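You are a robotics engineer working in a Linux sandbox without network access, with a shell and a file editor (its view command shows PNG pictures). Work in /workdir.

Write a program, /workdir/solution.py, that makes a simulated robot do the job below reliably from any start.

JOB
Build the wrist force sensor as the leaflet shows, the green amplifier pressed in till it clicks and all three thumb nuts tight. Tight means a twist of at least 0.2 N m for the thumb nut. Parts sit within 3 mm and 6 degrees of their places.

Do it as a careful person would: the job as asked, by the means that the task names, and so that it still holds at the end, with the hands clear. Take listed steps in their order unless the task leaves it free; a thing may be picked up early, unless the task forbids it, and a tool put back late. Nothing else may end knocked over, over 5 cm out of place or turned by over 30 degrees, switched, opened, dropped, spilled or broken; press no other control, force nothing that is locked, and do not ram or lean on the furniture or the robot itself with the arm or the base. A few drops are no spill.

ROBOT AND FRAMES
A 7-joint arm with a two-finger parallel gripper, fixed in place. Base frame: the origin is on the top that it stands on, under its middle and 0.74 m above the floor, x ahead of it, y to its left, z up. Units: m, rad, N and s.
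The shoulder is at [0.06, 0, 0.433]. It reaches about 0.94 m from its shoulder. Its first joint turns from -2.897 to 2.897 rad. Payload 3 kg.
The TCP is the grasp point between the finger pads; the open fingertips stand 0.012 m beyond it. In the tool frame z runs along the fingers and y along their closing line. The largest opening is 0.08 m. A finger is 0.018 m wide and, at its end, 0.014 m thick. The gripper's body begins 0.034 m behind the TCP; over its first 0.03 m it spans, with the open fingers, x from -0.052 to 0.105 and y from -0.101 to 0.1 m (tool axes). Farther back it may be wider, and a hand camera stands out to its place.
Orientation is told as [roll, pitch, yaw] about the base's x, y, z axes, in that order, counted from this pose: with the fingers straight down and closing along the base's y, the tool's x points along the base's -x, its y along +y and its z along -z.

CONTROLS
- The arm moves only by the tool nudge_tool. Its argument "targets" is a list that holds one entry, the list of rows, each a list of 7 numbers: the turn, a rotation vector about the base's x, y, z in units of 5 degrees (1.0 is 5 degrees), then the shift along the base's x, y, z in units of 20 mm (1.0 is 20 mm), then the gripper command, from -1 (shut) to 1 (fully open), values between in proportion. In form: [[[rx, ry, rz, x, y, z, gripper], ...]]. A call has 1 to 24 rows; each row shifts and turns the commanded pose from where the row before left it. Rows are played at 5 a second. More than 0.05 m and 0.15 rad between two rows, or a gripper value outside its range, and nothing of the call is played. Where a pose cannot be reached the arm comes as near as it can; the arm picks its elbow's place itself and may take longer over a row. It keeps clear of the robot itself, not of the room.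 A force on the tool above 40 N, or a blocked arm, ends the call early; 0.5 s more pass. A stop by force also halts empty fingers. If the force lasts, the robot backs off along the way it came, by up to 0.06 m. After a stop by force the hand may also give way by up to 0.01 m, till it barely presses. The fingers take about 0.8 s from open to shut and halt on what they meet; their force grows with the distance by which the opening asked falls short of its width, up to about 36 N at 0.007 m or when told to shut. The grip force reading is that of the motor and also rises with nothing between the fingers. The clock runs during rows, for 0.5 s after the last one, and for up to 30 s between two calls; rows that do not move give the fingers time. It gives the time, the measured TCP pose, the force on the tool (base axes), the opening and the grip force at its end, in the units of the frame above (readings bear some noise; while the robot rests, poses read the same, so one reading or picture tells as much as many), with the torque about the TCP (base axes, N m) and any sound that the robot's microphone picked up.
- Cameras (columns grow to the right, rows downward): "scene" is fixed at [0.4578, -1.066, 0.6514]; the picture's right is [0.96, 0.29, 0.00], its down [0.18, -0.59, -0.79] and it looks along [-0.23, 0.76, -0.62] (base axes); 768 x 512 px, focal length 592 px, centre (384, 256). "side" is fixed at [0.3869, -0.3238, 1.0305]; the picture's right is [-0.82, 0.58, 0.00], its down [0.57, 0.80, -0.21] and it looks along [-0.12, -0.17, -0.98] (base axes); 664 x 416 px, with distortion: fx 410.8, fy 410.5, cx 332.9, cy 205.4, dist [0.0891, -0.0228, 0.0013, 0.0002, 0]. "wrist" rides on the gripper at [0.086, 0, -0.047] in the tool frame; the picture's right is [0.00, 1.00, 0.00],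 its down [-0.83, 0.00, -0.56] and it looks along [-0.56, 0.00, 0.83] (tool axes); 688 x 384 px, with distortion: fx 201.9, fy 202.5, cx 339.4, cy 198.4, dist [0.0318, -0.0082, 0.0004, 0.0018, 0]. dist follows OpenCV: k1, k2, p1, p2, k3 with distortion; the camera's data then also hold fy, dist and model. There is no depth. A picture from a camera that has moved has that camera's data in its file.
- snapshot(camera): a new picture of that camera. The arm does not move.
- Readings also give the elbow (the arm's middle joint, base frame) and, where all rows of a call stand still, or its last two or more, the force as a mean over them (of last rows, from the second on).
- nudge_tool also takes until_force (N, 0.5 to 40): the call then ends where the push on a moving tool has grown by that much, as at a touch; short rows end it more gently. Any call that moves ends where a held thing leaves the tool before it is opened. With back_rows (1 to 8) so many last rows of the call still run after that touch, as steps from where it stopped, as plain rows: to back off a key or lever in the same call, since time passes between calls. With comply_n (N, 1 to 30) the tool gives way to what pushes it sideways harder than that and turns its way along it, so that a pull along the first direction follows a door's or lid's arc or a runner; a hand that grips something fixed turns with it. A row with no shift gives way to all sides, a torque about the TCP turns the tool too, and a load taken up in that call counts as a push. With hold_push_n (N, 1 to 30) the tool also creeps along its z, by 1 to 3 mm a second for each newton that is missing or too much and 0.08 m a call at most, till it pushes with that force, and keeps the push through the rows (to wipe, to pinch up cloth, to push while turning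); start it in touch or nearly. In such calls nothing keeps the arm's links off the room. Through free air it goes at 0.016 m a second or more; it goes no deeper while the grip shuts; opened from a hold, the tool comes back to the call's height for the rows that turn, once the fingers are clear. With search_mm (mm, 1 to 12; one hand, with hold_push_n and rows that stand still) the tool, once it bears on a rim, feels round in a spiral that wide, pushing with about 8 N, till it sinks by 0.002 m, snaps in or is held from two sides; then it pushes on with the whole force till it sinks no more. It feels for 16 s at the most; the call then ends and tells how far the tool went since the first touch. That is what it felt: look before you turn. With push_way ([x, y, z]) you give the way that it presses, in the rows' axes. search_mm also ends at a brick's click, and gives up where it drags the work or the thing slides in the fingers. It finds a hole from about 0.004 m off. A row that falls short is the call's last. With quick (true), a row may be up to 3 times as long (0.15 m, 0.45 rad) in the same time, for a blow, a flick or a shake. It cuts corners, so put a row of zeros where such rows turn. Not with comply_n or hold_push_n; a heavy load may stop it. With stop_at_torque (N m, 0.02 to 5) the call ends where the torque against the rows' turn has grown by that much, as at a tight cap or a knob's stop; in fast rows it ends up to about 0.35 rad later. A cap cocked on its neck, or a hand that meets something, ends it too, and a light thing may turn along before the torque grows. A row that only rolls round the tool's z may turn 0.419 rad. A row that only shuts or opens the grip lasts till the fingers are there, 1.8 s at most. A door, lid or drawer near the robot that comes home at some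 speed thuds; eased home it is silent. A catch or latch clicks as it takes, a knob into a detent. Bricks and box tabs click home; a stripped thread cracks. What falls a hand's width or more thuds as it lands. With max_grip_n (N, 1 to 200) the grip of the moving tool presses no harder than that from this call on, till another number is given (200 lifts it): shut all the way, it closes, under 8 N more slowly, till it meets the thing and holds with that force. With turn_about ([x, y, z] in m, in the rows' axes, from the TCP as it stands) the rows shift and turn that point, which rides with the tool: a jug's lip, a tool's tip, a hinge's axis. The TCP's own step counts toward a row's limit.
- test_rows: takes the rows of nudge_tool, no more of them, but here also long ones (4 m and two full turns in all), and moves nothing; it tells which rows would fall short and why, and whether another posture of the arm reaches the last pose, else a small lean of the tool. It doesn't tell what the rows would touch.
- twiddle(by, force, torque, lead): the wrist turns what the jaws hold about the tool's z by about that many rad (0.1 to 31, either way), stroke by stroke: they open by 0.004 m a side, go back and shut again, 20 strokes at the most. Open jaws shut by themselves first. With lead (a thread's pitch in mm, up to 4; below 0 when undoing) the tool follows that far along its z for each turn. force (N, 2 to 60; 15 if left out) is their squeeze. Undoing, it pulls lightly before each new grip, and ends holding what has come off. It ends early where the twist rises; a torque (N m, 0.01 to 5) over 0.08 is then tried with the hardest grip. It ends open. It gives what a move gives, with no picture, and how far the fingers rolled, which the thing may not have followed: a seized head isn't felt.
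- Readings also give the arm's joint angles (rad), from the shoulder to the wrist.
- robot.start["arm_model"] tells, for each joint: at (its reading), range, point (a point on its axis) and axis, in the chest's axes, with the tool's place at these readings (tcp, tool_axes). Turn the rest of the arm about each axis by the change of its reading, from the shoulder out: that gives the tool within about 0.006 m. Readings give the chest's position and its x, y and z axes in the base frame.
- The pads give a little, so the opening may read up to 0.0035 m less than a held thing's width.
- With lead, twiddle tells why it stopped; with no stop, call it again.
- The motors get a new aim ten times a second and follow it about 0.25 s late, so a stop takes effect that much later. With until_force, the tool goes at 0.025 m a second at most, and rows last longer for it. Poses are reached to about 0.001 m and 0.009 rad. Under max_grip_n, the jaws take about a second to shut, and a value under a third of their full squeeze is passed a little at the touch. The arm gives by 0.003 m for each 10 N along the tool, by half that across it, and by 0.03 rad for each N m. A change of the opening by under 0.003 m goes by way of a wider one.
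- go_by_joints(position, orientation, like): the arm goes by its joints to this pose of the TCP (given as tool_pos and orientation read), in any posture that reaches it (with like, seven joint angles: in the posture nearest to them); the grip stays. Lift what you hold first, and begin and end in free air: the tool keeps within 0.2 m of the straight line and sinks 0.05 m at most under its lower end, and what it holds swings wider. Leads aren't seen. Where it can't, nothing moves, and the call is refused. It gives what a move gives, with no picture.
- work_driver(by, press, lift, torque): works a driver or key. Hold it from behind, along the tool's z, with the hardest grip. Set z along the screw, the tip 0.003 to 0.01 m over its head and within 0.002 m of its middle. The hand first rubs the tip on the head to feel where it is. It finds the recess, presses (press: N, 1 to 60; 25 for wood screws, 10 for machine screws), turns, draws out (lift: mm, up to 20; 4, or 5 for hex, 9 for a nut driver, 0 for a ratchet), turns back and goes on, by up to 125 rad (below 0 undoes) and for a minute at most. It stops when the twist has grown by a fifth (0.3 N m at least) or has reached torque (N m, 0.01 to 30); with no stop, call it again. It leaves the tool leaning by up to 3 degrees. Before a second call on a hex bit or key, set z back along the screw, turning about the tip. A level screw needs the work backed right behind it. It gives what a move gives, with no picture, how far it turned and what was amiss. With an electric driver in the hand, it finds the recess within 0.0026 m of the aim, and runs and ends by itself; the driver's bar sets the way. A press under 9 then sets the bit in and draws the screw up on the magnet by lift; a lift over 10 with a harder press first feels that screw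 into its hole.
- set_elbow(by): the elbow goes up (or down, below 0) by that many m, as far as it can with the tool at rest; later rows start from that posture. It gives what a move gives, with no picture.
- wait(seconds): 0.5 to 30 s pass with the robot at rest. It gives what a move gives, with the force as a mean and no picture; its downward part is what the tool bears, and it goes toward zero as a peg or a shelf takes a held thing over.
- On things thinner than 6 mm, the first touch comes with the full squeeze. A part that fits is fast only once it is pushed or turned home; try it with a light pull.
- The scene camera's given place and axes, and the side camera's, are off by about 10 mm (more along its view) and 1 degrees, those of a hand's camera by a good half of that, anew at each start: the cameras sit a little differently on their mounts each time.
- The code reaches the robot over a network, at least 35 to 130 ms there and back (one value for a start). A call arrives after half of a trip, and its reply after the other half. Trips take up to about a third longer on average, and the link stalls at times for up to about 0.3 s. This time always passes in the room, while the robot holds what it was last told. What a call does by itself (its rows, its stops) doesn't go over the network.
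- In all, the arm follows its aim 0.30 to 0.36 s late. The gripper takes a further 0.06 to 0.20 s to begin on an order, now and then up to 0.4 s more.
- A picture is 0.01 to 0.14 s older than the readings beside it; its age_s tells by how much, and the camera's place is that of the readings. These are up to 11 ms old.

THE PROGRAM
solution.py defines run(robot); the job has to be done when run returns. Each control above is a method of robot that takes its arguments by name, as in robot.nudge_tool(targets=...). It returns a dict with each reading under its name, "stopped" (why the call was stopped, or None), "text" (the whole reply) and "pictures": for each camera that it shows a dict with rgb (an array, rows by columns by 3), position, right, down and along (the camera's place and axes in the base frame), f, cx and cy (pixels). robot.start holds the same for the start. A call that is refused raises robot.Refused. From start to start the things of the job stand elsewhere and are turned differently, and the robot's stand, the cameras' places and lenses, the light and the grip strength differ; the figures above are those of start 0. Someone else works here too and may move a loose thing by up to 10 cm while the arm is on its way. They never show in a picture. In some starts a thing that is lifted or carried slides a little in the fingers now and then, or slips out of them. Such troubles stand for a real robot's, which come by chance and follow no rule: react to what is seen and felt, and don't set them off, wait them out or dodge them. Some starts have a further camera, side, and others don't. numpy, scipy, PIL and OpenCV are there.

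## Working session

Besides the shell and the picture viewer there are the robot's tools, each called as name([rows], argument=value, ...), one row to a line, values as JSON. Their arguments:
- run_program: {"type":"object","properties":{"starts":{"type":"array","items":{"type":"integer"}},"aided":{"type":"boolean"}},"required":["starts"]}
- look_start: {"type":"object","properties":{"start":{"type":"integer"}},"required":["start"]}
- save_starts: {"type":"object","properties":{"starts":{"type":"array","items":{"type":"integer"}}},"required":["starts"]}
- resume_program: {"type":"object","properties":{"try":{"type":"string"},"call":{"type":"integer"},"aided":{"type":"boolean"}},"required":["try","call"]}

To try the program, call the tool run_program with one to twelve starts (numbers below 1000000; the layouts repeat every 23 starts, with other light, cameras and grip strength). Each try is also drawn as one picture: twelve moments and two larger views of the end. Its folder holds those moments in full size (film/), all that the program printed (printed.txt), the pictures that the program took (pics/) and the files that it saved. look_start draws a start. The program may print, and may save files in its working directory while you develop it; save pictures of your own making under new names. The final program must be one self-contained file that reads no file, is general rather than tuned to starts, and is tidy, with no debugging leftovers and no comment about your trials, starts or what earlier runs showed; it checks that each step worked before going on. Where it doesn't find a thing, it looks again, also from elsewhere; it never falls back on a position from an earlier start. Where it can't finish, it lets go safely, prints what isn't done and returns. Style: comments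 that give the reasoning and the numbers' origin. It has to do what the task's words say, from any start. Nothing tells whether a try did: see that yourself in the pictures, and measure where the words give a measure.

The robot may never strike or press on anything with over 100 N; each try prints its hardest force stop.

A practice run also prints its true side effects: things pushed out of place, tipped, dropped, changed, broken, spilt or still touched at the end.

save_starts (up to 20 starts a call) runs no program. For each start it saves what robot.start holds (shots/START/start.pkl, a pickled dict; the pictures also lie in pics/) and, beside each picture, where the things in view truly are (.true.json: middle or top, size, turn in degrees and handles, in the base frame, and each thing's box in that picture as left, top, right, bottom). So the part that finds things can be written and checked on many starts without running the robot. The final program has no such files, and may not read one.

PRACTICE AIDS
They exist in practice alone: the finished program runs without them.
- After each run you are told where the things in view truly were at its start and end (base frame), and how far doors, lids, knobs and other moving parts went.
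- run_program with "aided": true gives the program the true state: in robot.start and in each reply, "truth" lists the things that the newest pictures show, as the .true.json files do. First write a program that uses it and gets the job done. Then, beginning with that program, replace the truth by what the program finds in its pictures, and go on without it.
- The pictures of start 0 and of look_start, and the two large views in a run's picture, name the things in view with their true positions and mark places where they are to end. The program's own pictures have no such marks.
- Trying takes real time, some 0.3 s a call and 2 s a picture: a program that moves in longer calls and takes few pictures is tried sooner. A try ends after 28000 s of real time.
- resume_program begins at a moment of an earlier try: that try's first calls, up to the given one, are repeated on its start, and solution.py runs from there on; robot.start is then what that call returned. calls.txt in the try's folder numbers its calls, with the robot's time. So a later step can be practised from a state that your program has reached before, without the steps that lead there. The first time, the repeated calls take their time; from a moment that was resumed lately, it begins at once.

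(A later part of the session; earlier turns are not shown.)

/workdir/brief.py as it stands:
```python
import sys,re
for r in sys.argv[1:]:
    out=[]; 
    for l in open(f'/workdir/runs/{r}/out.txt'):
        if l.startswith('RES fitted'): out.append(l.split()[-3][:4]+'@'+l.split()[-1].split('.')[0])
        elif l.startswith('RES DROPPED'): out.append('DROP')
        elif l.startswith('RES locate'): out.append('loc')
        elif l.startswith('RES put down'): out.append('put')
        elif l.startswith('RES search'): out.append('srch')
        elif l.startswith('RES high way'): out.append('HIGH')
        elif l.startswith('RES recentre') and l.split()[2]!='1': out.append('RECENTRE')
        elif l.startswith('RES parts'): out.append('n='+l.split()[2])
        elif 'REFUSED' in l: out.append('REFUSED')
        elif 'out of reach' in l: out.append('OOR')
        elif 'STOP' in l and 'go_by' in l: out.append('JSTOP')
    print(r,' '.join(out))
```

run_program(starts=[73,75,77,78,80,81,82,86,88,83,89,71], aided=true)

```text
start 73: the program ran to its end; ended at 1242 s after 693 calls; force stops 0; side effects: none; picture: runs/026_start73/film.png
truly, at the start (base frame, m): load cell middle [0.565, -0.369, 0.013], turned -72.0 degrees; load cap middle [0.37, -0.392, 0.006], turned -38.0 degrees; preload bush middle [0.31, -0.396, 0.008], turned -136.0 degrees; load cell middle [0.654, -0.264, 0.013], turned -162.0 degrees; load cap middle [0.542, -0.425, 0.006], turned 21.0 degrees; preload bush middle [0.559, -0.272, 0.008], turned 134.0 degrees; load cell middle [0.574, -0.173, 0.013], turned -52.0 degrees; load cap middle [0.363, -0.455, 0.006], turned -12.0 degrees; preload bush middle [0.466, -0.249, 0.008], turned -62.0 degrees; housing ring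 middle [0.188, -0.38, 0.015], turned 30.0 degrees; tool plate middle [0.192, -0.199, 0.011], turned 14.0 degrees; amplifier module middle [0.318, -0.165, 0.008], turned -51.0 degrees; thumb nut middle [0.451, -0.306, 0.008], turned 6.0 degrees; thumb nut middle [0.497, -0.431, 0.008], turned -61.0 degrees; thumb nut middle [0.418, -0.135, 0.008], turned 94.0 degrees; force sensor leaflet middle [0.446, 0.047, 0.133], turned 5.0 degrees
truly, at the end (base frame, m): load cell middle [0.388, -0.303, 0.028], turned -72.0 degrees; load cap middle [0.388, -0.304, 0.04], turned -23.0 degrees; preload bush middle [0.39, -0.264, 0.061], turned -136.0 degrees; load cell middle [0.322, -0.303, 0.028], turned -168.0 degrees; load cap middle [0.323, -0.303, 0.04], turned 21.0 degrees; preload bush middle [0.318, -0.265, 0.06], turned 132.0 degrees; load cell middle [0.354, -0.247, 0.028], turned -50.0 degrees; load cap middle [0.354, -0.246, 0.04], turned -13.0 degrees; preload bush middle [0.354, -0.326, 0.061], turned -32.0 degrees; housing ring middle [0.354, -0.285, 0.031], turned 28.0 degrees; tool plate middle [0.355, -0.285, 0.057], turned 0.0 degrees; amplifier module middle [0.355, -0.285, 0.03], turned -90.0 degrees; thumb nut middle [0.354, -0.327, 0.076], turned 177.0 degrees; thumb nut middle [0.318, -0.263, 0.076], turned -58.0 degrees; thumb nut middle [0.391, -0.264, 0.076], turned 102.0 degrees; sensor flange middle [0.355, -0.285, 0.039], turned 0.0 degrees

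start 75: the program ran to its end; ended at 1576 s after 853 calls; force stops 0; side effects: none; picture: runs/026_start75/film.png
truly, at the start (base frame, m): load cell middle [0.409, 0.355, 0.013], turned 7.0 degrees; load cap middle [0.151, 0.326, 0.006], turned 126.0 degrees; preload bush middle [0.338, 0.321, 0.008], turned 154.0 degrees; load cell middle [0.183, 0.19, 0.013], turned -5.0 degrees; load cap middle [0.279, 0.209, 0.006], turned -37.0 degrees; preload bush middle [0.172, 0.285, 0.008], turned 4.0 degrees; load cell middle [0.098, 0.31, 0.013], turned -81.0 degrees; load cap middle [0.354, 0.071, 0.006], turned 140.0 degrees; preload bush middle [0.449, 0.308, 0.008], turned 127.0 degrees; housing ring middle [0.59, 0.307, 0.015], turned 163.0 degrees; tool plate middle [0.562, 0.138, 0.011], turned -164.0 degrees; amplifier module middle [0.549, 0.034, 0.008], turned -176.0 degrees; thumb nut middle [0.438, 0.057, 0.008], turned 172.0 degrees; thumb nut middle [0.29, 0.132, 0.008], turned -140.0 degrees; thumb nut middle [0.285, 0.27, 0.008], turned 129.0 degrees; sensor flange middle [0.395, 0.185, 0.039], turned 180.0 degrees
truly, at the end (base frame, m): load cell middle [0.361, 0.203, 0.028], turned 10.0 degrees; load cap middle [0.426, 0.203, 0.04], turned 101.0 degrees; preload bush middle [0.358, 0.165, 0.061], turned -58.0 degrees; load cell middle [0.394, 0.147, 0.028], turned -159.0 degrees; load cap middle [0.361, 0.204, 0.04], turned -7.0 degrees; preload bush middle [0.431, 0.165, 0.06], turned -60.0 degrees; load cell middle [0.427, 0.203, 0.028], turned -161.0 degrees; load cap middle [0.394, 0.147, 0.04], turned 109.0 degrees; preload bush middle [0.394, 0.227, 0.061], turned 6.0 degrees; housing ring middle [0.395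, 0.184, 0.031], turned 163.0 degrees; tool plate middle [0.394, 0.185, 0.057], turned -180.0 degrees; amplifier module middle [0.395, 0.185, 0.03], turned 180.0 degrees; thumb nut middle [0.358, 0.164, 0.076], turned 167.0 degrees; thumb nut middle [0.395, 0.227, 0.076], turned -128.0 degrees; thumb nut middle [0.431, 0.164, 0.076], turned 61.0 degrees; sensor flange middle [0.395, 0.185, 0.039], turned 180.0 degrees

start 77: the program ran to its end; ended at 1234 s after 648 calls; force stops 0; side effects: none; picture: runs/026_start77/film.png
truly, at the start (base frame, m): load cell middle [0.189, -0.227, 0.013], turned 10.0 degrees; load cap middle [0.343, -0.336, 0.006], turned 36.0 degrees; preload bush middle [0.122, -0.249, 0.008], turned 135.0 degrees; load cell middle [0.384, -0.245, 0.013], turned -2.0 degrees; load cap middle [0.345, -0.457, 0.006], turned -8.0 degrees; preload bush middle [0.417, -0.377, 0.008], turned -147.0 degrees; load cell middle [0.334, -0.169, 0.013], turned 34.0 degrees; load cap middle [0.294, -0.099, 0.006], turned -67.0 degrees; preload bush middle [0.141, -0.331, 0.008], turned 163.0 degrees; housing ring middle [0.346, -0.572, 0.015], turned 86.0 degrees; tool plate middle [0.115, -0.56, 0.011], turned -34.0 degrees; amplifier module middle [0.251, -0.561, 0.008], turned 89.0 degrees; thumb nut middle [0.39, -0.307, 0.008], turned -112.0 degrees; thumb nut middle [0.355, -0.399, 0.008], turned 16.0 degrees; thumb nut middle [0.378, -0.022, 0.008], turned -123.0 degrees; sensor flange middle [0.235, -0.395, 0.039], turned 90.0 degrees
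truly, at the end (base frame, m): load cell middle [0.254, -0.363, 0.028], turned -6.0 degrees; load cap middle [0.254, -0.363, 0.04], turned 20.0 degrees; preload bush middle [0.213, -0.43, 0.061], turned 132.0 degrees; load cell middle [0.197, -0.394, 0.028], turned 13.0 degrees; load cap middle [0.197, -0.394, 0.04], turned -23.0 degrees; preload bush middle [0.214, -0.358, 0.06], turned -159.0 degrees; load cell middle [0.253, -0.428, 0.028], turned 32.0 degrees; load cap middle [0.253, -0.429, 0.04], turned -67.0 degrees; preload bush middle [0.277, -0.395, 0.061], turned -123.0 degrees; housing ring middle [0.235, -0.394, 0.031], turned 84.0 degrees; tool plate middle [0.234, -0.394, 0.057], turned -31.0 degrees; amplifier module middle [0.235, -0.395, 0.03], turned 89.0 degrees; thumb nut middle [0.214, -0.358, 0.076], turned 135.0 degrees; thumb nut middle [0.277, -0.395, 0.076], turned 134.0 degrees; thumb nut middle [0.213, -0.431, 0.076], turned -55.0 degrees; sensor flange middle [0.235, -0.395, 0.039], turned 89.0 degrees

start 78: the program ran to its end; ended at 1255 s after 662 calls; force stops 0; side effects: none; picture: runs/026_start78/film.png
truly, at the start (base frame, m): load cell middle [0.486, -0.362, 0.013], turned -166.0 degrees; load cap middle [0.58, -0.444, 0.006], turned 37.0 degrees; preload bush middle [0.506, -0.461, 0.008], turned 56.0 degrees; load cell middle [0.588, -0.346, 0.013], turned -94.0 degrees; load cap middle [0.505, -0.226, 0.006], turned 171.0 degrees; preload bush middle [0.438, -0.389, 0.008], turned -86.0 degrees; load cell middle [0.359, -0.426, 0.013], turned 51.0 degrees; load cap middle [0.393, -0.182, 0.006], turned 153.0 degrees; preload bush middle [0.45, -0.19, 0.008], turned -11.0 degrees; housing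 ring middle [0.174, -0.378, 0.015], turned -11.0 degrees; tool plate middle [0.178, -0.217, 0.011], turned -75.0 degrees; amplifier module middle [0.32, -0.092, 0.008], turned 74.0 degrees; thumb nut middle [0.693, -0.307, 0.008], turned 133.0 degrees; thumb nut middle [0.497, -0.102, 0.008], turned 179.0 degrees; thumb nut middle [0.64, -0.38, 0.008], turned -161.0 degrees; sensor flange middle [0.355, -0.285, 0.039], turned 0.0 degrees
truly, at the end (base frame, m): load cell middle [0.354, -0.246, 0.028], turned -166.0 degrees; load cap middle [0.321, -0.302, 0.04], turned 37.0 degrees; preload bush middle [0.319, -0.263, 0.061], turned 52.0 degrees; load cell middle [0.321, -0.303, 0.028], turned -108.0 degrees; load cap middle [0.354, -0.246, 0.04], turned 170.0 degrees; preload bush middle [0.355, -0.327, 0.061], turned -149.0 degrees; load cell middle [0.387, -0.303, 0.028], turned 50.0 degrees; load cap middle [0.388, -0.303, 0.04], turned -162.0 degrees; preload bush middle [0.392, -0.263, 0.06], turned 14.0 degrees; housing ring middle [0.354, -0.284, 0.031], turned -12.0 degrees; tool plate middle [0.356, -0.284, 0.057], turned -120.0 degrees; amplifier module middle [0.355, -0.285, 0.03], turned 90.0 degrees; thumb nut middle [0.318, -0.264, 0.076], turned -63.0 degrees; thumb nut middle [0.355, -0.327, 0.076], turned 67.0 degrees; thumb nut middle [0.391, -0.264, 0.076], turned 85.0 degrees; sensor flange middle [0.355, -0.285, 0.039], turned 0.0 degrees

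start 80: the program ran to its end; ended at 1297 s after 712 calls; force stops 0; side effects: none; picture: runs/026_start80/film.png
truly, at the start (base frame, m): load cell middle [0.225, -0.172, 0.013], turned -53.0 degrees; load cap middle [0.099, -0.193, 0.006], turned -13.0 degrees; preload bush middle [0.3, -0.12, 0.008], turned 134.0 degrees; load cell middle [0.347, -0.423, 0.013], turned -168.0 degrees; load cap middle [0.215, -0.235, 0.006], turned 133.0 degrees; preload bush middle [0.115, -0.233, 0.008], turned 152.0 degrees; load cell middle [0.402, -0.432, 0.013], turned 19.0 degrees; load cap middle [0.175, -0.493, 0.006], turned -157.0 degrees; preload bush middle [0.245, -0.278, 0.008], turned -92.0 degrees; housing ring middle [0.338, -0.575, 0.015], turned 89.0 degrees; tool plate middle [0.179, -0.605, 0.011], turned 96.0 degrees; amplifier module middle [0.138, -0.418, 0.008], turned -55.0 degrees; thumb nut middle [0.086, -0.417, 0.008], turned -8.0 degrees; thumb nut middle [0.362, -0.277, 0.008], turned 26.0 degrees; thumb nut middle [0.297, -0.24, 0.008], turned 101.0 degrees; sensor flange middle [0.235, -0.395, 0.039], turned 90.0 degrees
truly, at the end (base frame, m): load cell middle [0.254, -0.427, 0.028], turned -40.0 degrees; load cap middle [0.254, -0.427, 0.04], turned -14.0 degrees; preload bush middle [0.215, -0.431, 0.06], turned 132.0 degrees; load cell middle [0.254, -0.361, 0.028], turned -138.0 degrees; load cap middle [0.196, -0.394, 0.04], turned 133.0 degrees; preload bush middle [0.215, -0.358, 0.061], turned 148.0 degrees; load cell middle [0.196, -0.395, 0.028], turned 4.0 degrees; load cap middle [0.255, -0.361, 0.04], turned -157.0 degrees; preload bush middle [0.277, -0.394, 0.061], turned -137.0 degrees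; housing ring middle [0.236, -0.395, 0.031], turned 90.0 degrees; tool plate middle [0.236, -0.394, 0.057], turned 90.0 degrees; amplifier module middle [0.235, -0.395, 0.03], turned -90.0 degrees; thumb nut middle [0.277, -0.395, 0.076], turned -170.0 degrees; thumb nut middle [0.214, -0.431, 0.076], turned -18.0 degrees; thumb nut middle [0.214, -0.358, 0.076], turned 128.0 degrees; sensor flange middle [0.235, -0.395, 0.039], turned 90.0 degrees

start 81: the program ran to its end; ended at 1395 s after 714 calls; force stops 0; side effects: none; picture: runs/026_start81/film.png
truly, at the start (base frame, m): load cell middle [0.088, -0.405, 0.013], turned -130.0 degrees; load cap middle [0.34, -0.135, 0.006], turned -78.0 degrees; preload bush middle [0.081, -0.308, 0.008], turned -107.0 degrees; load cell middle [0.294, -0.236, 0.013], turned 165.0 degrees; load cap middle [0.086, -0.204, 0.006], turned -53.0 degrees; preload bush middle [0.219, -0.207, 0.008], turned 24.0 degrees; load cell middle [0.367, -0.28, 0.013], turned -85.0 degrees; load cap middle [0.357, -0.328, 0.006], turned -122.0 degrees; preload bush middle [0.324, -0.087, 0.008], turned 19.0 degrees; housing ring middle [0.31, -0.564, 0.015], turned 91.0 degrees; tool plate middle [0.134, -0.572, 0.011], turned 19.0 degrees; amplifier module middle [0.136, -0.456, 0.008], turned 72.0 degrees; thumb nut middle [0.133, -0.28, 0.008], turned 6.0 degrees; thumb nut middle [0.356, -0.4, 0.008], turned -131.0 degrees; thumb nut middle [0.374, -0.052, 0.008], turned 138.0 degrees; sensor flange middle [0.235, -0.395, 0.039], turned 90.0 degrees
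truly, at the end (base frame, m): load cell middle [0.253, -0.363, 0.028], turned -99.0 degrees; load cap middle [0.253, -0.428, 0.04], turned -78.0 degrees; preload bush middle [0.277, -0.394, 0.061], turned -112.0 degrees; load cell middle [0.197, -0.396, 0.028], turned 151.0 degrees; load cap middle [0.198, -0.397, 0.04], turned -68.0 degrees; preload bush middle [0.213, -0.358, 0.06], turned 21.0 degrees; load cell middle [0.254, -0.428, 0.028], turned -76.0 degrees; load cap middle [0.253, -0.362, 0.04], turned -122.0 degrees; preload bush middle [0.214, -0.431, 0.061], turned 19.0 degrees; housing ring middle [0.235, -0.396, 0.031], turned 89.0 degrees; tool plate middle [0.234, -0.395, 0.057], turned -30.0 degrees; amplifier module middle [0.235, -0.395, 0.03], turned 91.0 degrees; thumb nut middle [0.214, -0.359, 0.076], turned -127.0 degrees; thumb nut middle [0.277, -0.395, 0.076], turned 42.0 degrees; thumb nut middle [0.214, -0.432, 0.076], turned -79.0 degrees; sensor flange middle [0.235, -0.395, 0.039], turned 90.0 degrees

start 82: the program ran to its end; ended at 1292 s after 728 calls; force stops 0; side effects: none; picture: runs/026_start82/film.png
truly, at the start (base frame, m): load cell middle [0.337, -0.079, 0.013], turned 44.0 degrees; load cap middle [0.257, -0.151, 0.006], turned -12.0 degrees; preload bush middle [0.386, -0.368, 0.008], turned 156.0 degrees; load cell middle [0.219, -0.22, 0.013], turned -61.0 degrees; load cap middle [0.276, -0.244, 0.006], turned -35.0 degrees; preload bush middle [0.349, -0.428, 0.008], turned -26.0 degrees; load cell middle [0.243, -0.287, 0.013], turned 78.0 degrees; load cap middle [0.165, -0.25, 0.006], turned -125.0 degrees; preload bush middle [0.12, -0.334, 0.008], turned -111.0 degrees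; housing ring middle [0.312, -0.548, 0.015], turned -79.0 degrees; tool plate middle [0.125, -0.606, 0.011], turned -86.0 degrees; amplifier module middle [0.071, -0.323, 0.008], turned 126.0 degrees; thumb nut middle [0.114, -0.425, 0.008], turned -42.0 degrees; thumb nut middle [0.408, -0.43, 0.008], turned -59.0 degrees; thumb nut middle [0.347, -0.27, 0.008], turned -80.0 degrees; force sensor leaflet middle [-0.09, -0.361, 0.133], turned 83.0 degrees
truly, at the end (base frame, m): load cell middle [0.253, -0.428, 0.028], turned 44.0 degrees; load cap middle [0.254, -0.428, 0.04], turned -12.0 degrees; preload bush middle [0.213, -0.43, 0.061], turned 155.0 degrees; load cell middle [0.197, -0.395, 0.028], turned -62.0 degrees; load cap middle [0.197, -0.395, 0.04], turned -38.0 degrees; preload bush middle [0.277, -0.395, 0.061], turned -148.0 degrees; load cell middle [0.253, -0.362, 0.028], turned 99.0 degrees; load cap middle [0.253, -0.361, 0.04], turned -126.0 degrees; preload bush middle [0.214, -0.357, 0.06], turned -97.0 degrees; housing ring middle [0.235, -0.395, 0.031], turned -82.0 degrees; tool plate middle [0.235, -0.393, 0.057], turned -30.0 degrees; amplifier module middle [0.235, -0.394, 0.03], turned 90.0 degrees; thumb nut middle [0.277, -0.395, 0.076], turned -180.0 degrees; thumb nut middle [0.214, -0.431, 0.076], turned 79.0 degrees; thumb nut middle [0.214, -0.358, 0.076], turned 162.0 degrees; sensor flange middle [0.235, -0.394, 0.039], turned 90.0 degrees

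start 86: the program ran to its end; ended at 1224 s after 637 calls; force stops 0; side effects: none; picture: runs/026_start86/film.png
truly, at the start (base frame, m): load cell middle [0.349, -0.413, 0.013], turned -91.0 degrees; load cap middle [0.393, -0.489, 0.006], turned -148.0 degrees; preload bush middle [0.198, -0.273, 0.008], turned 163.0 degrees; load cell middle [0.345, -0.474, 0.013], turned -134.0 degrees; load cap middle [0.278, -0.109, 0.006], turned 153.0 degrees; preload bush middle [0.101, -0.363, 0.008], turned 166.0 degrees; load cell middle [0.354, -0.261, 0.013], turned 97.0 degrees; load cap middle [0.402, -0.357, 0.006], turned 79.0 degrees; preload bush middle [0.353, -0.026, 0.008], turned -160.0 degrees; housing ring middle [0.344, -0.584, 0.015], turned 91.0 degrees; tool plate middle [0.141, -0.563, 0.011], turned 90.0 degrees; amplifier module middle [0.244, -0.163, 0.008], turned 141.0 degrees; thumb nut middle [0.148, -0.269, 0.008], turned -27.0 degrees; thumb nut middle [0.133, -0.414, 0.008], turned -116.0 degrees; thumb nut middle [0.181, -0.204, 0.008], turned -155.0 degrees
truly, at the end (base frame, m): load cell middle [0.254, -0.361, 0.028], turned -76.0 degrees; load cap middle [0.197, -0.394, 0.04], turned -163.0 degrees; preload bush middle [0.278, -0.395, 0.061], turned -167.0 degrees; load cell middle [0.197, -0.394, 0.028], turned -149.0 degrees; load cap middle [0.254, -0.426, 0.04], turned 152.0 degrees; preload bush middle [0.215, -0.358, 0.061], turned -108.0 degrees; load cell middle [0.254, -0.427, 0.028], turned 100.0 degrees; load cap middle [0.255, -0.361, 0.04], turned 78.0 degrees; preload bush middle [0.215, -0.431, 0.06], turned 122.0 degrees; housing ring middle [0.236, -0.395, 0.031], turned 89.0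 degrees; tool plate middle [0.235, -0.395, 0.057], turned 90.0 degrees; amplifier module middle [0.235, -0.395, 0.03], turned 0.0 degrees; thumb nut middle [0.214, -0.358, 0.076], turned -37.0 degrees; thumb nut middle [0.277, -0.395, 0.076], turned 114.0 degrees; thumb nut middle [0.214, -0.431, 0.076], turned 56.0 degrees; sensor flange middle [0.235, -0.395, 0.039], turned 90.0 degrees

start 88: the program ran to its end; ended at 1962 s after 1063 calls; force stops 0; side effects: none; picture: runs/026_start88/film.png
truly, at the start (base frame, m): load cell middle [0.442, 0.12, 0.013], turned 21.0 degrees; load cap middle [0.051, 0.395, 0.006], turned -148.0 degrees; preload bush middle [0.245, 0.071, 0.008], turned -97.0 degrees; load cell middle [0.261, 0.289, 0.013], turned 15.0 degrees; load cap middle [0.215, 0.295, 0.006], turned -74.0 degrees; preload bush middle [0.439, 0.397, 0.008], turned -163.0 degrees; load cell middle [0.179, 0.388, 0.013], turned -1.0 degrees; load cap middle [0.004, 0.224, 0.006], turned -71.0 degrees; preload bush middle [0.259, 0.207, 0.008], turned -20.0 degrees; housing ring middle [0.562, 0.365, 0.015], turned -10.0 degrees; tool plate middle [0.556, 0.204, 0.011], turned -101.0 degrees; amplifier module middle [0.382, 0.125, 0.008], turned -103.0 degrees; thumb nut middle [0.305, 0.345, 0.008], turned 118.0 degrees; thumb nut middle [0.099, 0.296, 0.008], turned 135.0 degrees; thumb nut middle [0.379, 0.051, 0.008], turned -107.0 degrees
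truly, at the end (base frame, m): load cell middle [0.362, 0.253, 0.028], turned 19.0 degrees; load cap middle [0.395, 0.197, 0.04], turned -134.0 degrees; preload bush middle [0.43, 0.213, 0.061], turned -105.0 degrees; load cell middle [0.395, 0.197, 0.028], turned 29.0 degrees; load cap middle [0.362, 0.254, 0.04], turned -105.0 degrees; preload bush middle [0.357, 0.214, 0.061], turned -175.0 degrees; load cell middle [0.428, 0.253, 0.028], turned -2.0 degrees; load cap middle [0.427, 0.253, 0.04], turned -73.0 degrees; preload bush middle [0.394, 0.277, 0.06], turned 6.0 degrees; housing ring middle [0.395, 0.235, 0.031], turned -13.0 degrees; tool plate middle [0.394, 0.235, 0.057], turned -61.0 degrees; amplifier module middle [0.395, 0.235, 0.03], turned -91.0 degrees; thumb nut middle [0.395, 0.277, 0.076], turned -145.0 degrees; thumb nut middle [0.431, 0.213, 0.076], turned 174.0 degrees; thumb nut middle [0.358, 0.214, 0.076], turned 139.0 degrees; sensor flange middle [0.395, 0.235, 0.039], turned 179.0 degrees

start 83: the program ran to its end; ended at 1363 s after 726 calls; force stops 0; side effects: none; picture: runs/026_start83/film.png
truly, at the start (base frame, m): load cell middle [0.215, -0.24, 0.013], turned 70.0 degrees; load cap middle [0.417, -0.354, 0.006], turned -20.0 degrees; preload bush middle [0.338, -0.356, 0.008], turned 43.0 degrees; load cell middle [0.286, -0.199, 0.013], turned -101.0 degrees; load cap middle [0.085, -0.214, 0.006], turned 155.0 degrees; preload bush middle [0.348, -0.306, 0.008], turned -126.0 degrees; load cell middle [0.208, -0.155, 0.013], turned 92.0 degrees; load cap middle [0.222, -0.041, 0.006], turned 84.0 degrees; preload bush middle [0.384, -0.184, 0.008], turned 30.0 degrees; housing ring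 middle [0.346, -0.549, 0.015], turned -12.0 degrees; tool plate middle [0.09, -0.669, 0.011], turned 77.0 degrees; amplifier module middle [0.079, -0.539, 0.008], turned -41.0 degrees; thumb nut middle [0.338, -0.408, 0.008], turned -21.0 degrees; thumb nut middle [0.229, -0.295, 0.008], turned 17.0 degrees; thumb nut middle [0.343, -0.129, 0.008], turned -141.0 degrees; sensor flange middle [0.235, -0.395, 0.039], turned 90.0 degrees
truly, at the end (base frame, m): load cell middle [0.254, -0.361, 0.028], turned 71.0 degrees; load cap middle [0.254, -0.36, 0.04], turned -19.0 degrees; preload bush middle [0.277, -0.394, 0.061], turned -19.0 degrees; load cell middle [0.197, -0.395, 0.028], turned -132.0 degrees; load cap middle [0.197, -0.394, 0.04], turned 155.0 degrees; preload bush middle [0.214, -0.358, 0.061], turned -97.0 degrees; load cell middle [0.254, -0.426, 0.028], turned 92.0 degrees; load cap middle [0.253, -0.427, 0.04], turned 24.0 degrees; preload bush middle [0.215, -0.431, 0.06], turned 28.0 degrees; housing ring middle [0.235, -0.395, 0.031], turned -13.0 degrees; tool plate middle [0.236, -0.394, 0.057], turned 90.0 degrees; amplifier module middle [0.235, -0.394, 0.03], turned 0.0 degrees; thumb nut middle [0.214, -0.358, 0.076], turned -139.0 degrees; thumb nut middle [0.277, -0.394, 0.076], turned -7.0 degrees; thumb nut middle [0.214, -0.431, 0.076], turned -162.0 degrees; sensor flange middle [0.235, -0.394, 0.039], turned 90.0 degrees

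start 89: the program ran to its end; ended at 1333 s after 765 calls; force stops 3, the hardest at 40 N; side effects: none; picture: runs/026_start89/film.png
truly, at the start (base frame, m): load cell middle [0.385, -0.598, 0.013], turned 171.0 degrees; load cap middle [0.314, -0.023, 0.006], turned -50.0 degrees; preload bush middle [0.093, -0.436, 0.008], turned 47.0 degrees; load cell middle [0.312, -0.206, 0.013], turned 150.0 degrees; load cap middle [0.394, -0.088, 0.006], turned 145.0 degrees; preload bush middle [0.113, -0.352, 0.008], turned 2.0 degrees; load cell middle [0.334, -0.285, 0.013], turned -154.0 degrees; load cap middle [0.337, -0.415, 0.006], turned 77.0 degrees; preload bush middle [0.153, -0.296, 0.008], turned -42.0 degrees; housing ring middle [0.284, -0.548, 0.015], turned -97.0 degrees; tool plate middle [0.097, -0.554, 0.011], turned 93.0 degrees; amplifier module middle [0.404, -0.36, 0.008], turned 77.0 degrees; thumb nut middle [0.067, -0.264, 0.008], turned 98.0 degrees; thumb nut middle [0.037, -0.385, 0.008], turned -93.0 degrees; thumb nut middle [0.21, -0.251, 0.008], turned -46.0 degrees; sensor flange middle [0.235, -0.395, 0.039], turned 90.0 degrees
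truly, at the end (base frame, m): load cell middle [0.281, -0.485, 0.029], turned 72.0 degrees; load cap middle [0.281, -0.485, 0.041], turned -148.0 degrees; preload bush middle [0.284, -0.445, 0.061], turned -47.0 degrees; load cell middle [0.321, -0.432, 0.029], turned 65.0 degrees; load cap middle [0.321, -0.432, 0.04], turned 59.0 degrees; preload bush middle [0.311, -0.511, 0.061], turned -112.0 degrees; load cell middle [0.346, -0.493, 0.029], turned 114.0 degrees; load cap middle [0.346, -0.492, 0.041], turned 5.0 degrees; preload bush middle [0.356, -0.454, 0.061], turned 178.0 degrees; housing ring middle [0.316, -0.471, 0.031], turned 159.0 degrees; tool plate middle [0.317, -0.469, 0.057], turned -8.0 degrees; amplifier module middle [0.316, -0.47, 0.03], turned -8.0 degrees; thumb nut middle [0.067, -0.264, 0.008], turned 98.0 degrees; thumb nut middle [0.363, -0.259, 0.008], turned -39.0 degrees; thumb nut middle [0.31, -0.512, 0.083], turned -96.0 degrees; sensor flange middle [0.316, -0.47, 0.039], turned -8.0 degrees
Not done, as the thumb nut would not go in: thumb nut 1, thumb nut 2, thumb nut 3, tightening.

start 71: the program ran to its end; ended at 1212 s after 673 calls; force stops 0; side effects: none; picture: runs/026_start71/film.png
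truly, at the start (base frame, m): load cell middle [0.273, 0.11, 0.013], turned -50.0 degrees; load cap middle [0.237, 0.361, 0.006], turned 81.0 degrees; preload bush middle [0.284, 0.185, 0.008], turned -168.0 degrees; load cell middle [0.234, 0.29, 0.013], turned 97.0 degrees; load cap middle [0.356, 0.394, 0.006], turned 29.0 degrees; preload bush middle [0.437, 0.363, 0.008], turned 87.0 degrees; load cell middle [0.289, 0.302, 0.013], turned 107.0 degrees; load cap middle [0.139, 0.253, 0.006], turned -48.0 degrees; preload bush middle [0.335, 0.142, 0.008], turned -2.0 degrees; housing ring middle [0.566, 0.356, 0.015], turned -13.0 degrees; tool plate middle [0.553, 0.18, 0.011], turned -172.0 degrees; amplifier module middle [0.385, 0.06, 0.008], turned -165.0 degrees; thumb nut middle [0.423, 0.112, 0.008], turned -170.0 degrees; thumb nut middle [0.074, 0.381, 0.008], turned 87.0 degrees; thumb nut middle [0.311, 0.377, 0.008], turned 176.0 degrees; sensor flange middle [0.395, 0.235, 0.039], turned 180.0 degrees
truly, at the end (base frame, m): load cell middle [0.427, 0.254, 0.028], turned -50.0 degrees; load cap middle [0.394, 0.198, 0.04], turned -83.0 degrees; preload bush middle [0.358, 0.215, 0.061], turned -126.0 degrees; load cell middle [0.394, 0.197, 0.028], turned 110.0 degrees; load cap middle [0.361, 0.254, 0.04], turned 29.0 degrees; preload bush middle [0.431, 0.215, 0.06], turned 116.0 degrees; load cell middle [0.361, 0.254, 0.028], turned 106.0 degrees; load cap middle [0.428, 0.254, 0.04], turned -47.0 degrees; preload bush middle [0.395, 0.277, 0.061], turned 58.0 degrees; housing ring middle [0.395, 0.234, 0.031], turned -13.0 degrees; tool plate middle [0.394, 0.235, 0.057], turned -180.0 degrees; amplifier module middle [0.395, 0.235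, 0.03], turned -180.0 degrees; thumb nut middle [0.395, 0.277, 0.076], turned 65.0 degrees; thumb nut middle [0.431, 0.214, 0.076], turned 79.0 degrees; thumb nut middle [0.358, 0.214, 0.076], turned -147.0 degrees; sensor flange middle [0.395, 0.235, 0.039], turned 180.0 degrees
```

```bash
cd /workdir && python brief.py $(cd runs; ls -d 026_*) && grep -n "RES" runs/026_start89/out.txt | grep -v "RES way\|RES plan\|RES grip" | cut -c1-210 | head -120
```

```text
026_start71 n=14 ampl@80 srch cell@111 cell@152 REFUSED cell@201 cap@234 cap@269 put cap@337 ring@369 plat@404 bush@438 bush@471 bush@506 nut@657 nut@800 nut@953
026_start73 n=15 srch ampl@89 srch cell@124 cell@157 loc loc cell@278 cap@309 cap@344 cap@384 ring@417 REFUSED plat@469 bush@505 bush@540 bush@575 nut@718 nut@855 nut@1004
026_start75 n=15 loc loc ampl@164 cell@199 put srch cell@292 cell@336 cap@371 cap@407 DROP loc loc cap@532 ring@572 plat@613 RECENTRE bush@667 RECENTRE bush@743 bush@781 DROP loc REFUSED nut@1029 HIGH srch nut@1196 nut@1349
026_start77 n=14 ampl@82 cell@120 cell@159 cell@191 cap@221 cap@255 REFUSED cap@306 ring@338 plat@370 bush@407 bush@445 REFUSED bush@493 nut@645 nut@797 nut@949
026_start78 n=15 ampl@93 srch cell@127 cell@159 cell@197 cap@232 cap@264 cap@304 ring@337 REFUSED RECENTRE plat@409 bush@454 bush@490 bush@530 nut@694 nut@840 nut@981
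026_start80 n=15 ampl@81 cell@109 cell@149 REFUSED srch cell@196 cap@234 REFUSED cap@283 put cap@345 ring@381 plat@419 RECENTRE bush@476 REFUSED bush@560 REFUSED RECENTRE bush@632 nut@785 nut@920 nut@1063
026_start81 n=15 ampl@82 DROP loc loc srch cell@210 srch cell@251 srch cell@291 cap@321 put srch cap@409 cap@446 ring@485 plat@526 bush@567 REFUSED bush@614 bush@677 nut@831 nut@980 nut@1124
026_start82 n=15 ampl@88 srch cell@132 srch cell@186 cell@226 loc loc REFUSED cap@349 REFUSED cap@401 REFUSED cap@447 ring@480 srch plat@526 bush@565 bush@597 srch bush@643 nut@800 nut@954 nut@1086
026_start83 n=15 ampl@86 cell@125 cell@160 REFUSED cell@206 cap@237 put cap@304 REFUSED cap@362 ring@399 plat@435 bush@473 RECENTRE bush@525 bush@565 nut@728 nut@885 nut@1028 RECENTRE RECENTRE RECENTRE RECENTRE
026_start86 n=15 REFUSED ampl@118 cell@150 cell@187 cell@220 cap@251 cap@289 REFUSED cap@340 ring@377 plat@416 bush@452 bush@488 bush@534 nut@697 REFUSED nut@852 REFUSED nut@1012
026_start88 n=14 ampl@78 cell@114 cell@158 cell@199 cap@234 cap@282 loc loc loc put cap@432 srch ring@486 plat@522 bush@560 RECENTRE bush@612 put srch bush@703 nut@855 DROP loc loc DROP loc loc loc srch put RECENTRE loc put loc nut@1492 DROP loc nut@1719
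026_start89 n=15 ampl@82 loc loc RECENTRE cell@215 cell@260 cell@294 cap@323 cap@368 REFUSED cap@425 srch ring@466 plat@504 bush@540 RECENTRE bush@592 bush@632 HIGH DROP loc DROP loc DROP loc DROP loc HIGH DROP loc loc loc loc loc loc put RECENTRE loc HIGH put RECENTRE loc HIGH put RECENTRE loc
1:RES start None
35:RES flange [ 235.11 -395.06] 0.16827038749767623 [-2.3 -0.5 11.6 -6.9 -4.9  2.1]
36:RES parts 15 [('cell', [385.0, -598.0]), ('late', [96.0, -557.0]), ('cell', [312.0, -206.0]), (' nut', [36.0, -386.0]), (' nut', [66.0, -264.0]), ('fier', [403.0, -360.0]), (' cap', [315.0, -21.0]), (' cap',
55:RES down amplifier [0.31 0.66 0.2 ] [ 0.8 -1.9 -1.6] True
61:RES shows amplifier 0.91
62:RES recentre 1 [-0.47  0.1   1.33] 0.76 0.78
63:RES fitted amplifier 0 82.3
97:RES locate load cell [('cell', [342.6, -381.6, 8.5], 2, 0.75), ('cell', [481.6, -322.0, 14.4], 116, 0.12), ('cell', [442.4, -252.3, 14.3], 131, 0.15), ('cell', [481.0, -168.7, 13.4], 98, 0.2)]
118:RES locate load cell [('cell', [342.7, -381.3, 8.2], 1, 0.63), ('cell', [285.3, -432.1, 8.7], 1, -0.42), ('cell', [445.4, -294.9, 15.7], 141, 0.52), ('cell', [294.6, -396.5, 9.2], 5, -0.29)]
119:RES truth [0.342, -0.381, 0.013] tilt 0 yaw -148.0 found [ 0.3427 -0.3813  0.0082] 1
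139:RES down load cell [-0.43 -0.22  0.  ] [ 0.  -0.4  0.6] True
145:RES shows load cell 0.73
146:RES recentre 1 [-0.22  0.35 -0.37] 0.62 0.75
159:RES recentre 4 [-0.15 -0.13 -0.24] 0.77 0.74
160:RES fitted load cell 0 215.1
180:RES down load cell [-0.06 -0.23  0.  ] [ 0.3 -0.3  1.6] True
186:RES shows load cell 0.83
187:RES recentre 1 [-0.03 -0.19  0.25] 0.73 0.75
188:RES fitted load cell 1 260.3
210:RES down load cell [ 0.09 -0.31 -0.1 ] [0.1 1.  0.7] True
216:RES shows load cell 0.49
217:RES recentre 1 [-0.17 -0.31  0.09] 0.76 0.78
218:RES fitted load cell 2 294.0
235:RES down load cap [-0.07 -0.3   0.2 ] [ 0.3 -0.8  1.5] True
241:RES shows load cap 0.98
242:RES recentre 1 [-0.17 -0.36 -0.02] 0.7 0.7
243:RES fitted load cap 0 323.6
268:RES down load cap [-0.24 -0.42  0.6 ] [0.4 0.5 0.2] True
274:RES shows load cap 0.86
275:RES recentre 1 [-0.29 -0.29  0.05] 0.69 0.69
276:RES fitted load cap 1 368.5
305:RES down load cap [-0.41 -0.7   0.5 ] [-0.4 -0.6  1.3] True
311:RES shows load cap 0.87
312:RES recentre 1 [-0.04 -0.15 -0.23] 0.66 0.66
313:RES fitted load cap 2 425.2
333:RES down housing ring [ 0.22 -0.35  1.72] [-1.5  0.3 -0.5] True
336:RES search housing ring [-2.18  1.75 -0.08] [-1.03  0.48  5.96] True
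342:RES shows housing ring 0.48
343:RES recentre 1 [-0.23 -0.26 -0.1 ] 0.58 0.57
344:RES fitted housing ring 0 466.5
361:RES in hand [-0.2 -0.1] [0.1 0.6] 0.68
369:RES down tool plate [-0.58 -0.73  0.7 ] [-0.2  0.3 -2.7] True
375:RES shows tool plate 0.94
376:RES recentre 1 [-0.48 -0.89 -0.13] 0.86 0.84
377:RES fitted tool plate 0 504.4
398:RES down preload bush [ 0.05 -0.06  0.4 ] [ 0.1 -0.4  0.8] True
404:RES shows preload bush 0.41
405:RES recentre 1 [-0.55 -0.75  0.43] 0.6 0.68
406:RES fitted preload bush 0 540.7
426:RES down preload bush [-0.09  0.11 -0.3 ] [0.5 0.4 1.5] True
432:RES shows preload bush 0.62
433:RES recentre 1 [-0.38 -0.26  0.23] 0.49 0.59
446:RES recentre 4 [-0.28 -0.4  -0.12] 0.54 0.55
447:RES fitted preload bush 1 592.1
469:RES down preload bush [0.74 0.25 0.4 ] [-0.1  0.3  1. ] True
475:RES shows preload bush 0.44
476:RES recentre 1 [-0.22 -0.08 -0.03] 0.51 0.51
477:RES fitted preload bush 2 632.4
496:RES down thumb nut [-0.08 -0.29 -0.3 ] [ 0.2 -0.2  0. ] True
500:RES pull [-0.84  6.09 -0.87]
509:RES high way
511:RES DROPPED thumb nut [ 278. -395.  130.] 671.0
527:RES locate thumb nut [(' nut', [279.7, -392.1, 83.3], 1, 0.6), (' nut', [270.5, -390.0, 72.0], 1, 0.03), (' nut', [447.6, -312.6, 8.2], 179, 0.34), (' nut', [204.2, -341.5, 8.0], 180, -0.47)]
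528:RES truth [0.28, -0.392, 0.083] tilt 0 yaw 111.0 found [ 0.2797 -0.3921  0.0833] 1
542:RES DROPPED thumb nut [ 321. -389.  101.] 715.4
558:RES locate thumb nut [(' nut', [295.6, -397.1, 82.9], 1, 0.79), (' nut', [443.8, -442.4, 8.1], 0, 0.05), (' nut', [444.2, -351.1, 8.1], 1, 0.31), (' nut', [290.5, -404.0, 77.9], 85, 0.35)]
559:RES truth [0.296, -0.397, 0.083] tilt 0 yaw 75.0 found [ 0.2956 -0.3971  0.0829] 1
572:RES DROPPED thumb nut [ 332. -401.   88.] 760.3
588:RES locate thumb nut [(' nut', [300.6, -399.1, 83.0], 0, 0.79), (' nut', [444.0, -453.0, 8.2], 1, 0.12), (' nut', [446.9, -358.5, 8.0], 180, 0.2), (' nut', [443.9, -491.7, 8.8], 6, -0.11)]
589:RES truth [0.3, -0.399, 0.083] tilt 0 yaw 59.0 found [ 0.3006 -0.3991  0.083 ] 0
601:RES DROPPED thumb nut [ 338. -416.   72.] 805.7
623:RES locate thumb nut [(' nut', [443.3, -435.1, 8.0], 0, 0.0), (' nut', [308.4, -403.5, 82.9], 1, 0.96), (' nut', [442.1, -427.5, 9.9], 14, -0.0), (' nut', [443.9, -469.2, 8.0], 0, -0.02)]
624:RES truth [0.308, -0.403, 0.083] tilt 0 yaw 18.0 found [ 0.3084 -0.4035  0.0829] 1
637:RES high way
639:RES DROPPED thumb nut [ 339. -417.   90.] 862.8
661:RES locate thumb nut [(' nut', [296.8, -388.4, 42.4], 46, -0.16), (' nut', [443.6, -438.2, 8.2], 1, 0.04), (' nut', [288.7, -365.8, 15.2], 89, -0.44), (' nut', [444.1, -473.9, 8.1], 1, 0.01)]
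676:RES locate thumb nut [(' nut', [446.9, -353.4, 8.1], 1, 0.1), (' nut', [188.6, -652.1, 12.7], 86, -0.12), (' nut', [445.4, -274.1, 8.1], 1, 0.17), (' nut', [286.1, -420.8, 12.6], 89, -0.62)]
689:RES locate thumb nut [(' nut', [50.7, -109.9, 12.0], 47, -0.18), (' nut', [328.1, -457.2, 12.7], 88, -0.71), (' nut', [443.3, -333.8, 8.1], 1, -0.28), (' nut', [-51.9, -104.4, 8.1], 0, 0.11)]
702:RES locate thumb nut [(' nut', [459.5, -189.7, 8.0], 180, 0.16), (' nut', [258.5, -341.0, 12.8], 90, -0.28), (' nut', [54.5, -83.7, 8.1], 1, 0.43), (' nut', [574.8, -239.3, 8.0], 0, 0.25)]
715:RES locate thumb nut [(' nut', [-45.4, -107.8, 8.2], 1, 0.31), (' nut', [66.8, -98.8, 11.4], 29, 0.24), (' nut', [-49.2, -256.3, 12.5], 90, 0.31), (' nut', [-5.7, -117.7, 11.5], 32, -0.16)]
727:RES locate thumb nut [(' nut', [-46.3, -100.0, 8.4], 2, 0.37), (' nut', [181.5, -648.1, 13.0], 62, 0.27), (' nut', [53.0, -93.4, 8.1], 0, -0.29), (' nut', [169.9, -661.5, 14.4], 110, 0.02)]
751:RES down thumb nut [ 0.69  1.18 -2.2 ] [ 0.1  0.1 -0.2] True
755:RES pull [-0.09  0.06 -0.67]
760:RES put down [ 363. -259.   16.] [-104.    0.]
776:RES recentre 4 [ 1.65 -2.27 -3.83] 0.05 0.05
796:RES locate thumb nut [(' nut', [363.3, -260.8, 8.1], 0, 0.9), (' nut', [443.6, -292.1, 8.6], 4, 0.02), (' nut', [442.3, -264.4, 12.2], 50, -0.07), (' nut', [472.2, -267.1, 13.2], 71, -0.09)]
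797:RES truth [0.363, -0.261, 0.008] tilt 0 yaw -1.0 found [ 0.3633 -0.2608  0.0081] 0
820:RES down thumb nut [ 0.34  0.26 -2.8 ] [ 0.2  0.9 -0.6] True
824:RES pull [ 0.09  0.22 -0.37]
833:RES high way
836:RES put down [ 363. -259.   16.] [-139.    0.]
853:RES recentre 4 [ 1.74 -2.39 -3.83] 0.05 0.06
873:RES locate thumb nut [(' nut', [362.0, -259.1, 8.0], 0, 0.9), (' nut', [443.2, -289.2, 8.7], 5, -0.05), (' nut', [472.6, -263.6, 12.8], 58, -0.09), (' nut', [442.2, -271.2, 12.1], 49, -0.08)]
874:RES truth [0.362, -0.259, 0.008] tilt 0 yaw 160.0 found [ 0.362  -0.2591  0.008 ] 0
893:RES down thumb nut [-0.84 -0.18 -1.8 ] [ 0.3 -0.8 -0.6] True
897:RES pull [ 0.01  0.07 -0.48]
906:RES high way
909:RES put down [ 364. -259.   16.] [-141.    0.]
926:RES recentre 4 [-0.32  0.37 -0.55] 0.06 0.06
946:RES locate thumb nut [(' nut', [363.1, -259.1, 8.0], 0, 0.9), (' nut', [443.5, -293.3, 8.8], 5, -0.02), (' nut', [443.3, -272.0, 12.0], 46, -0.09), (' nut', [473.7, -267.0, 12.1], 49, -0.05)]
947:RES truth [0.363, -0.259, 0.008] tilt 0 yaw -39.0 found [ 0.3631 -0.2591  0.008 ] 0
```

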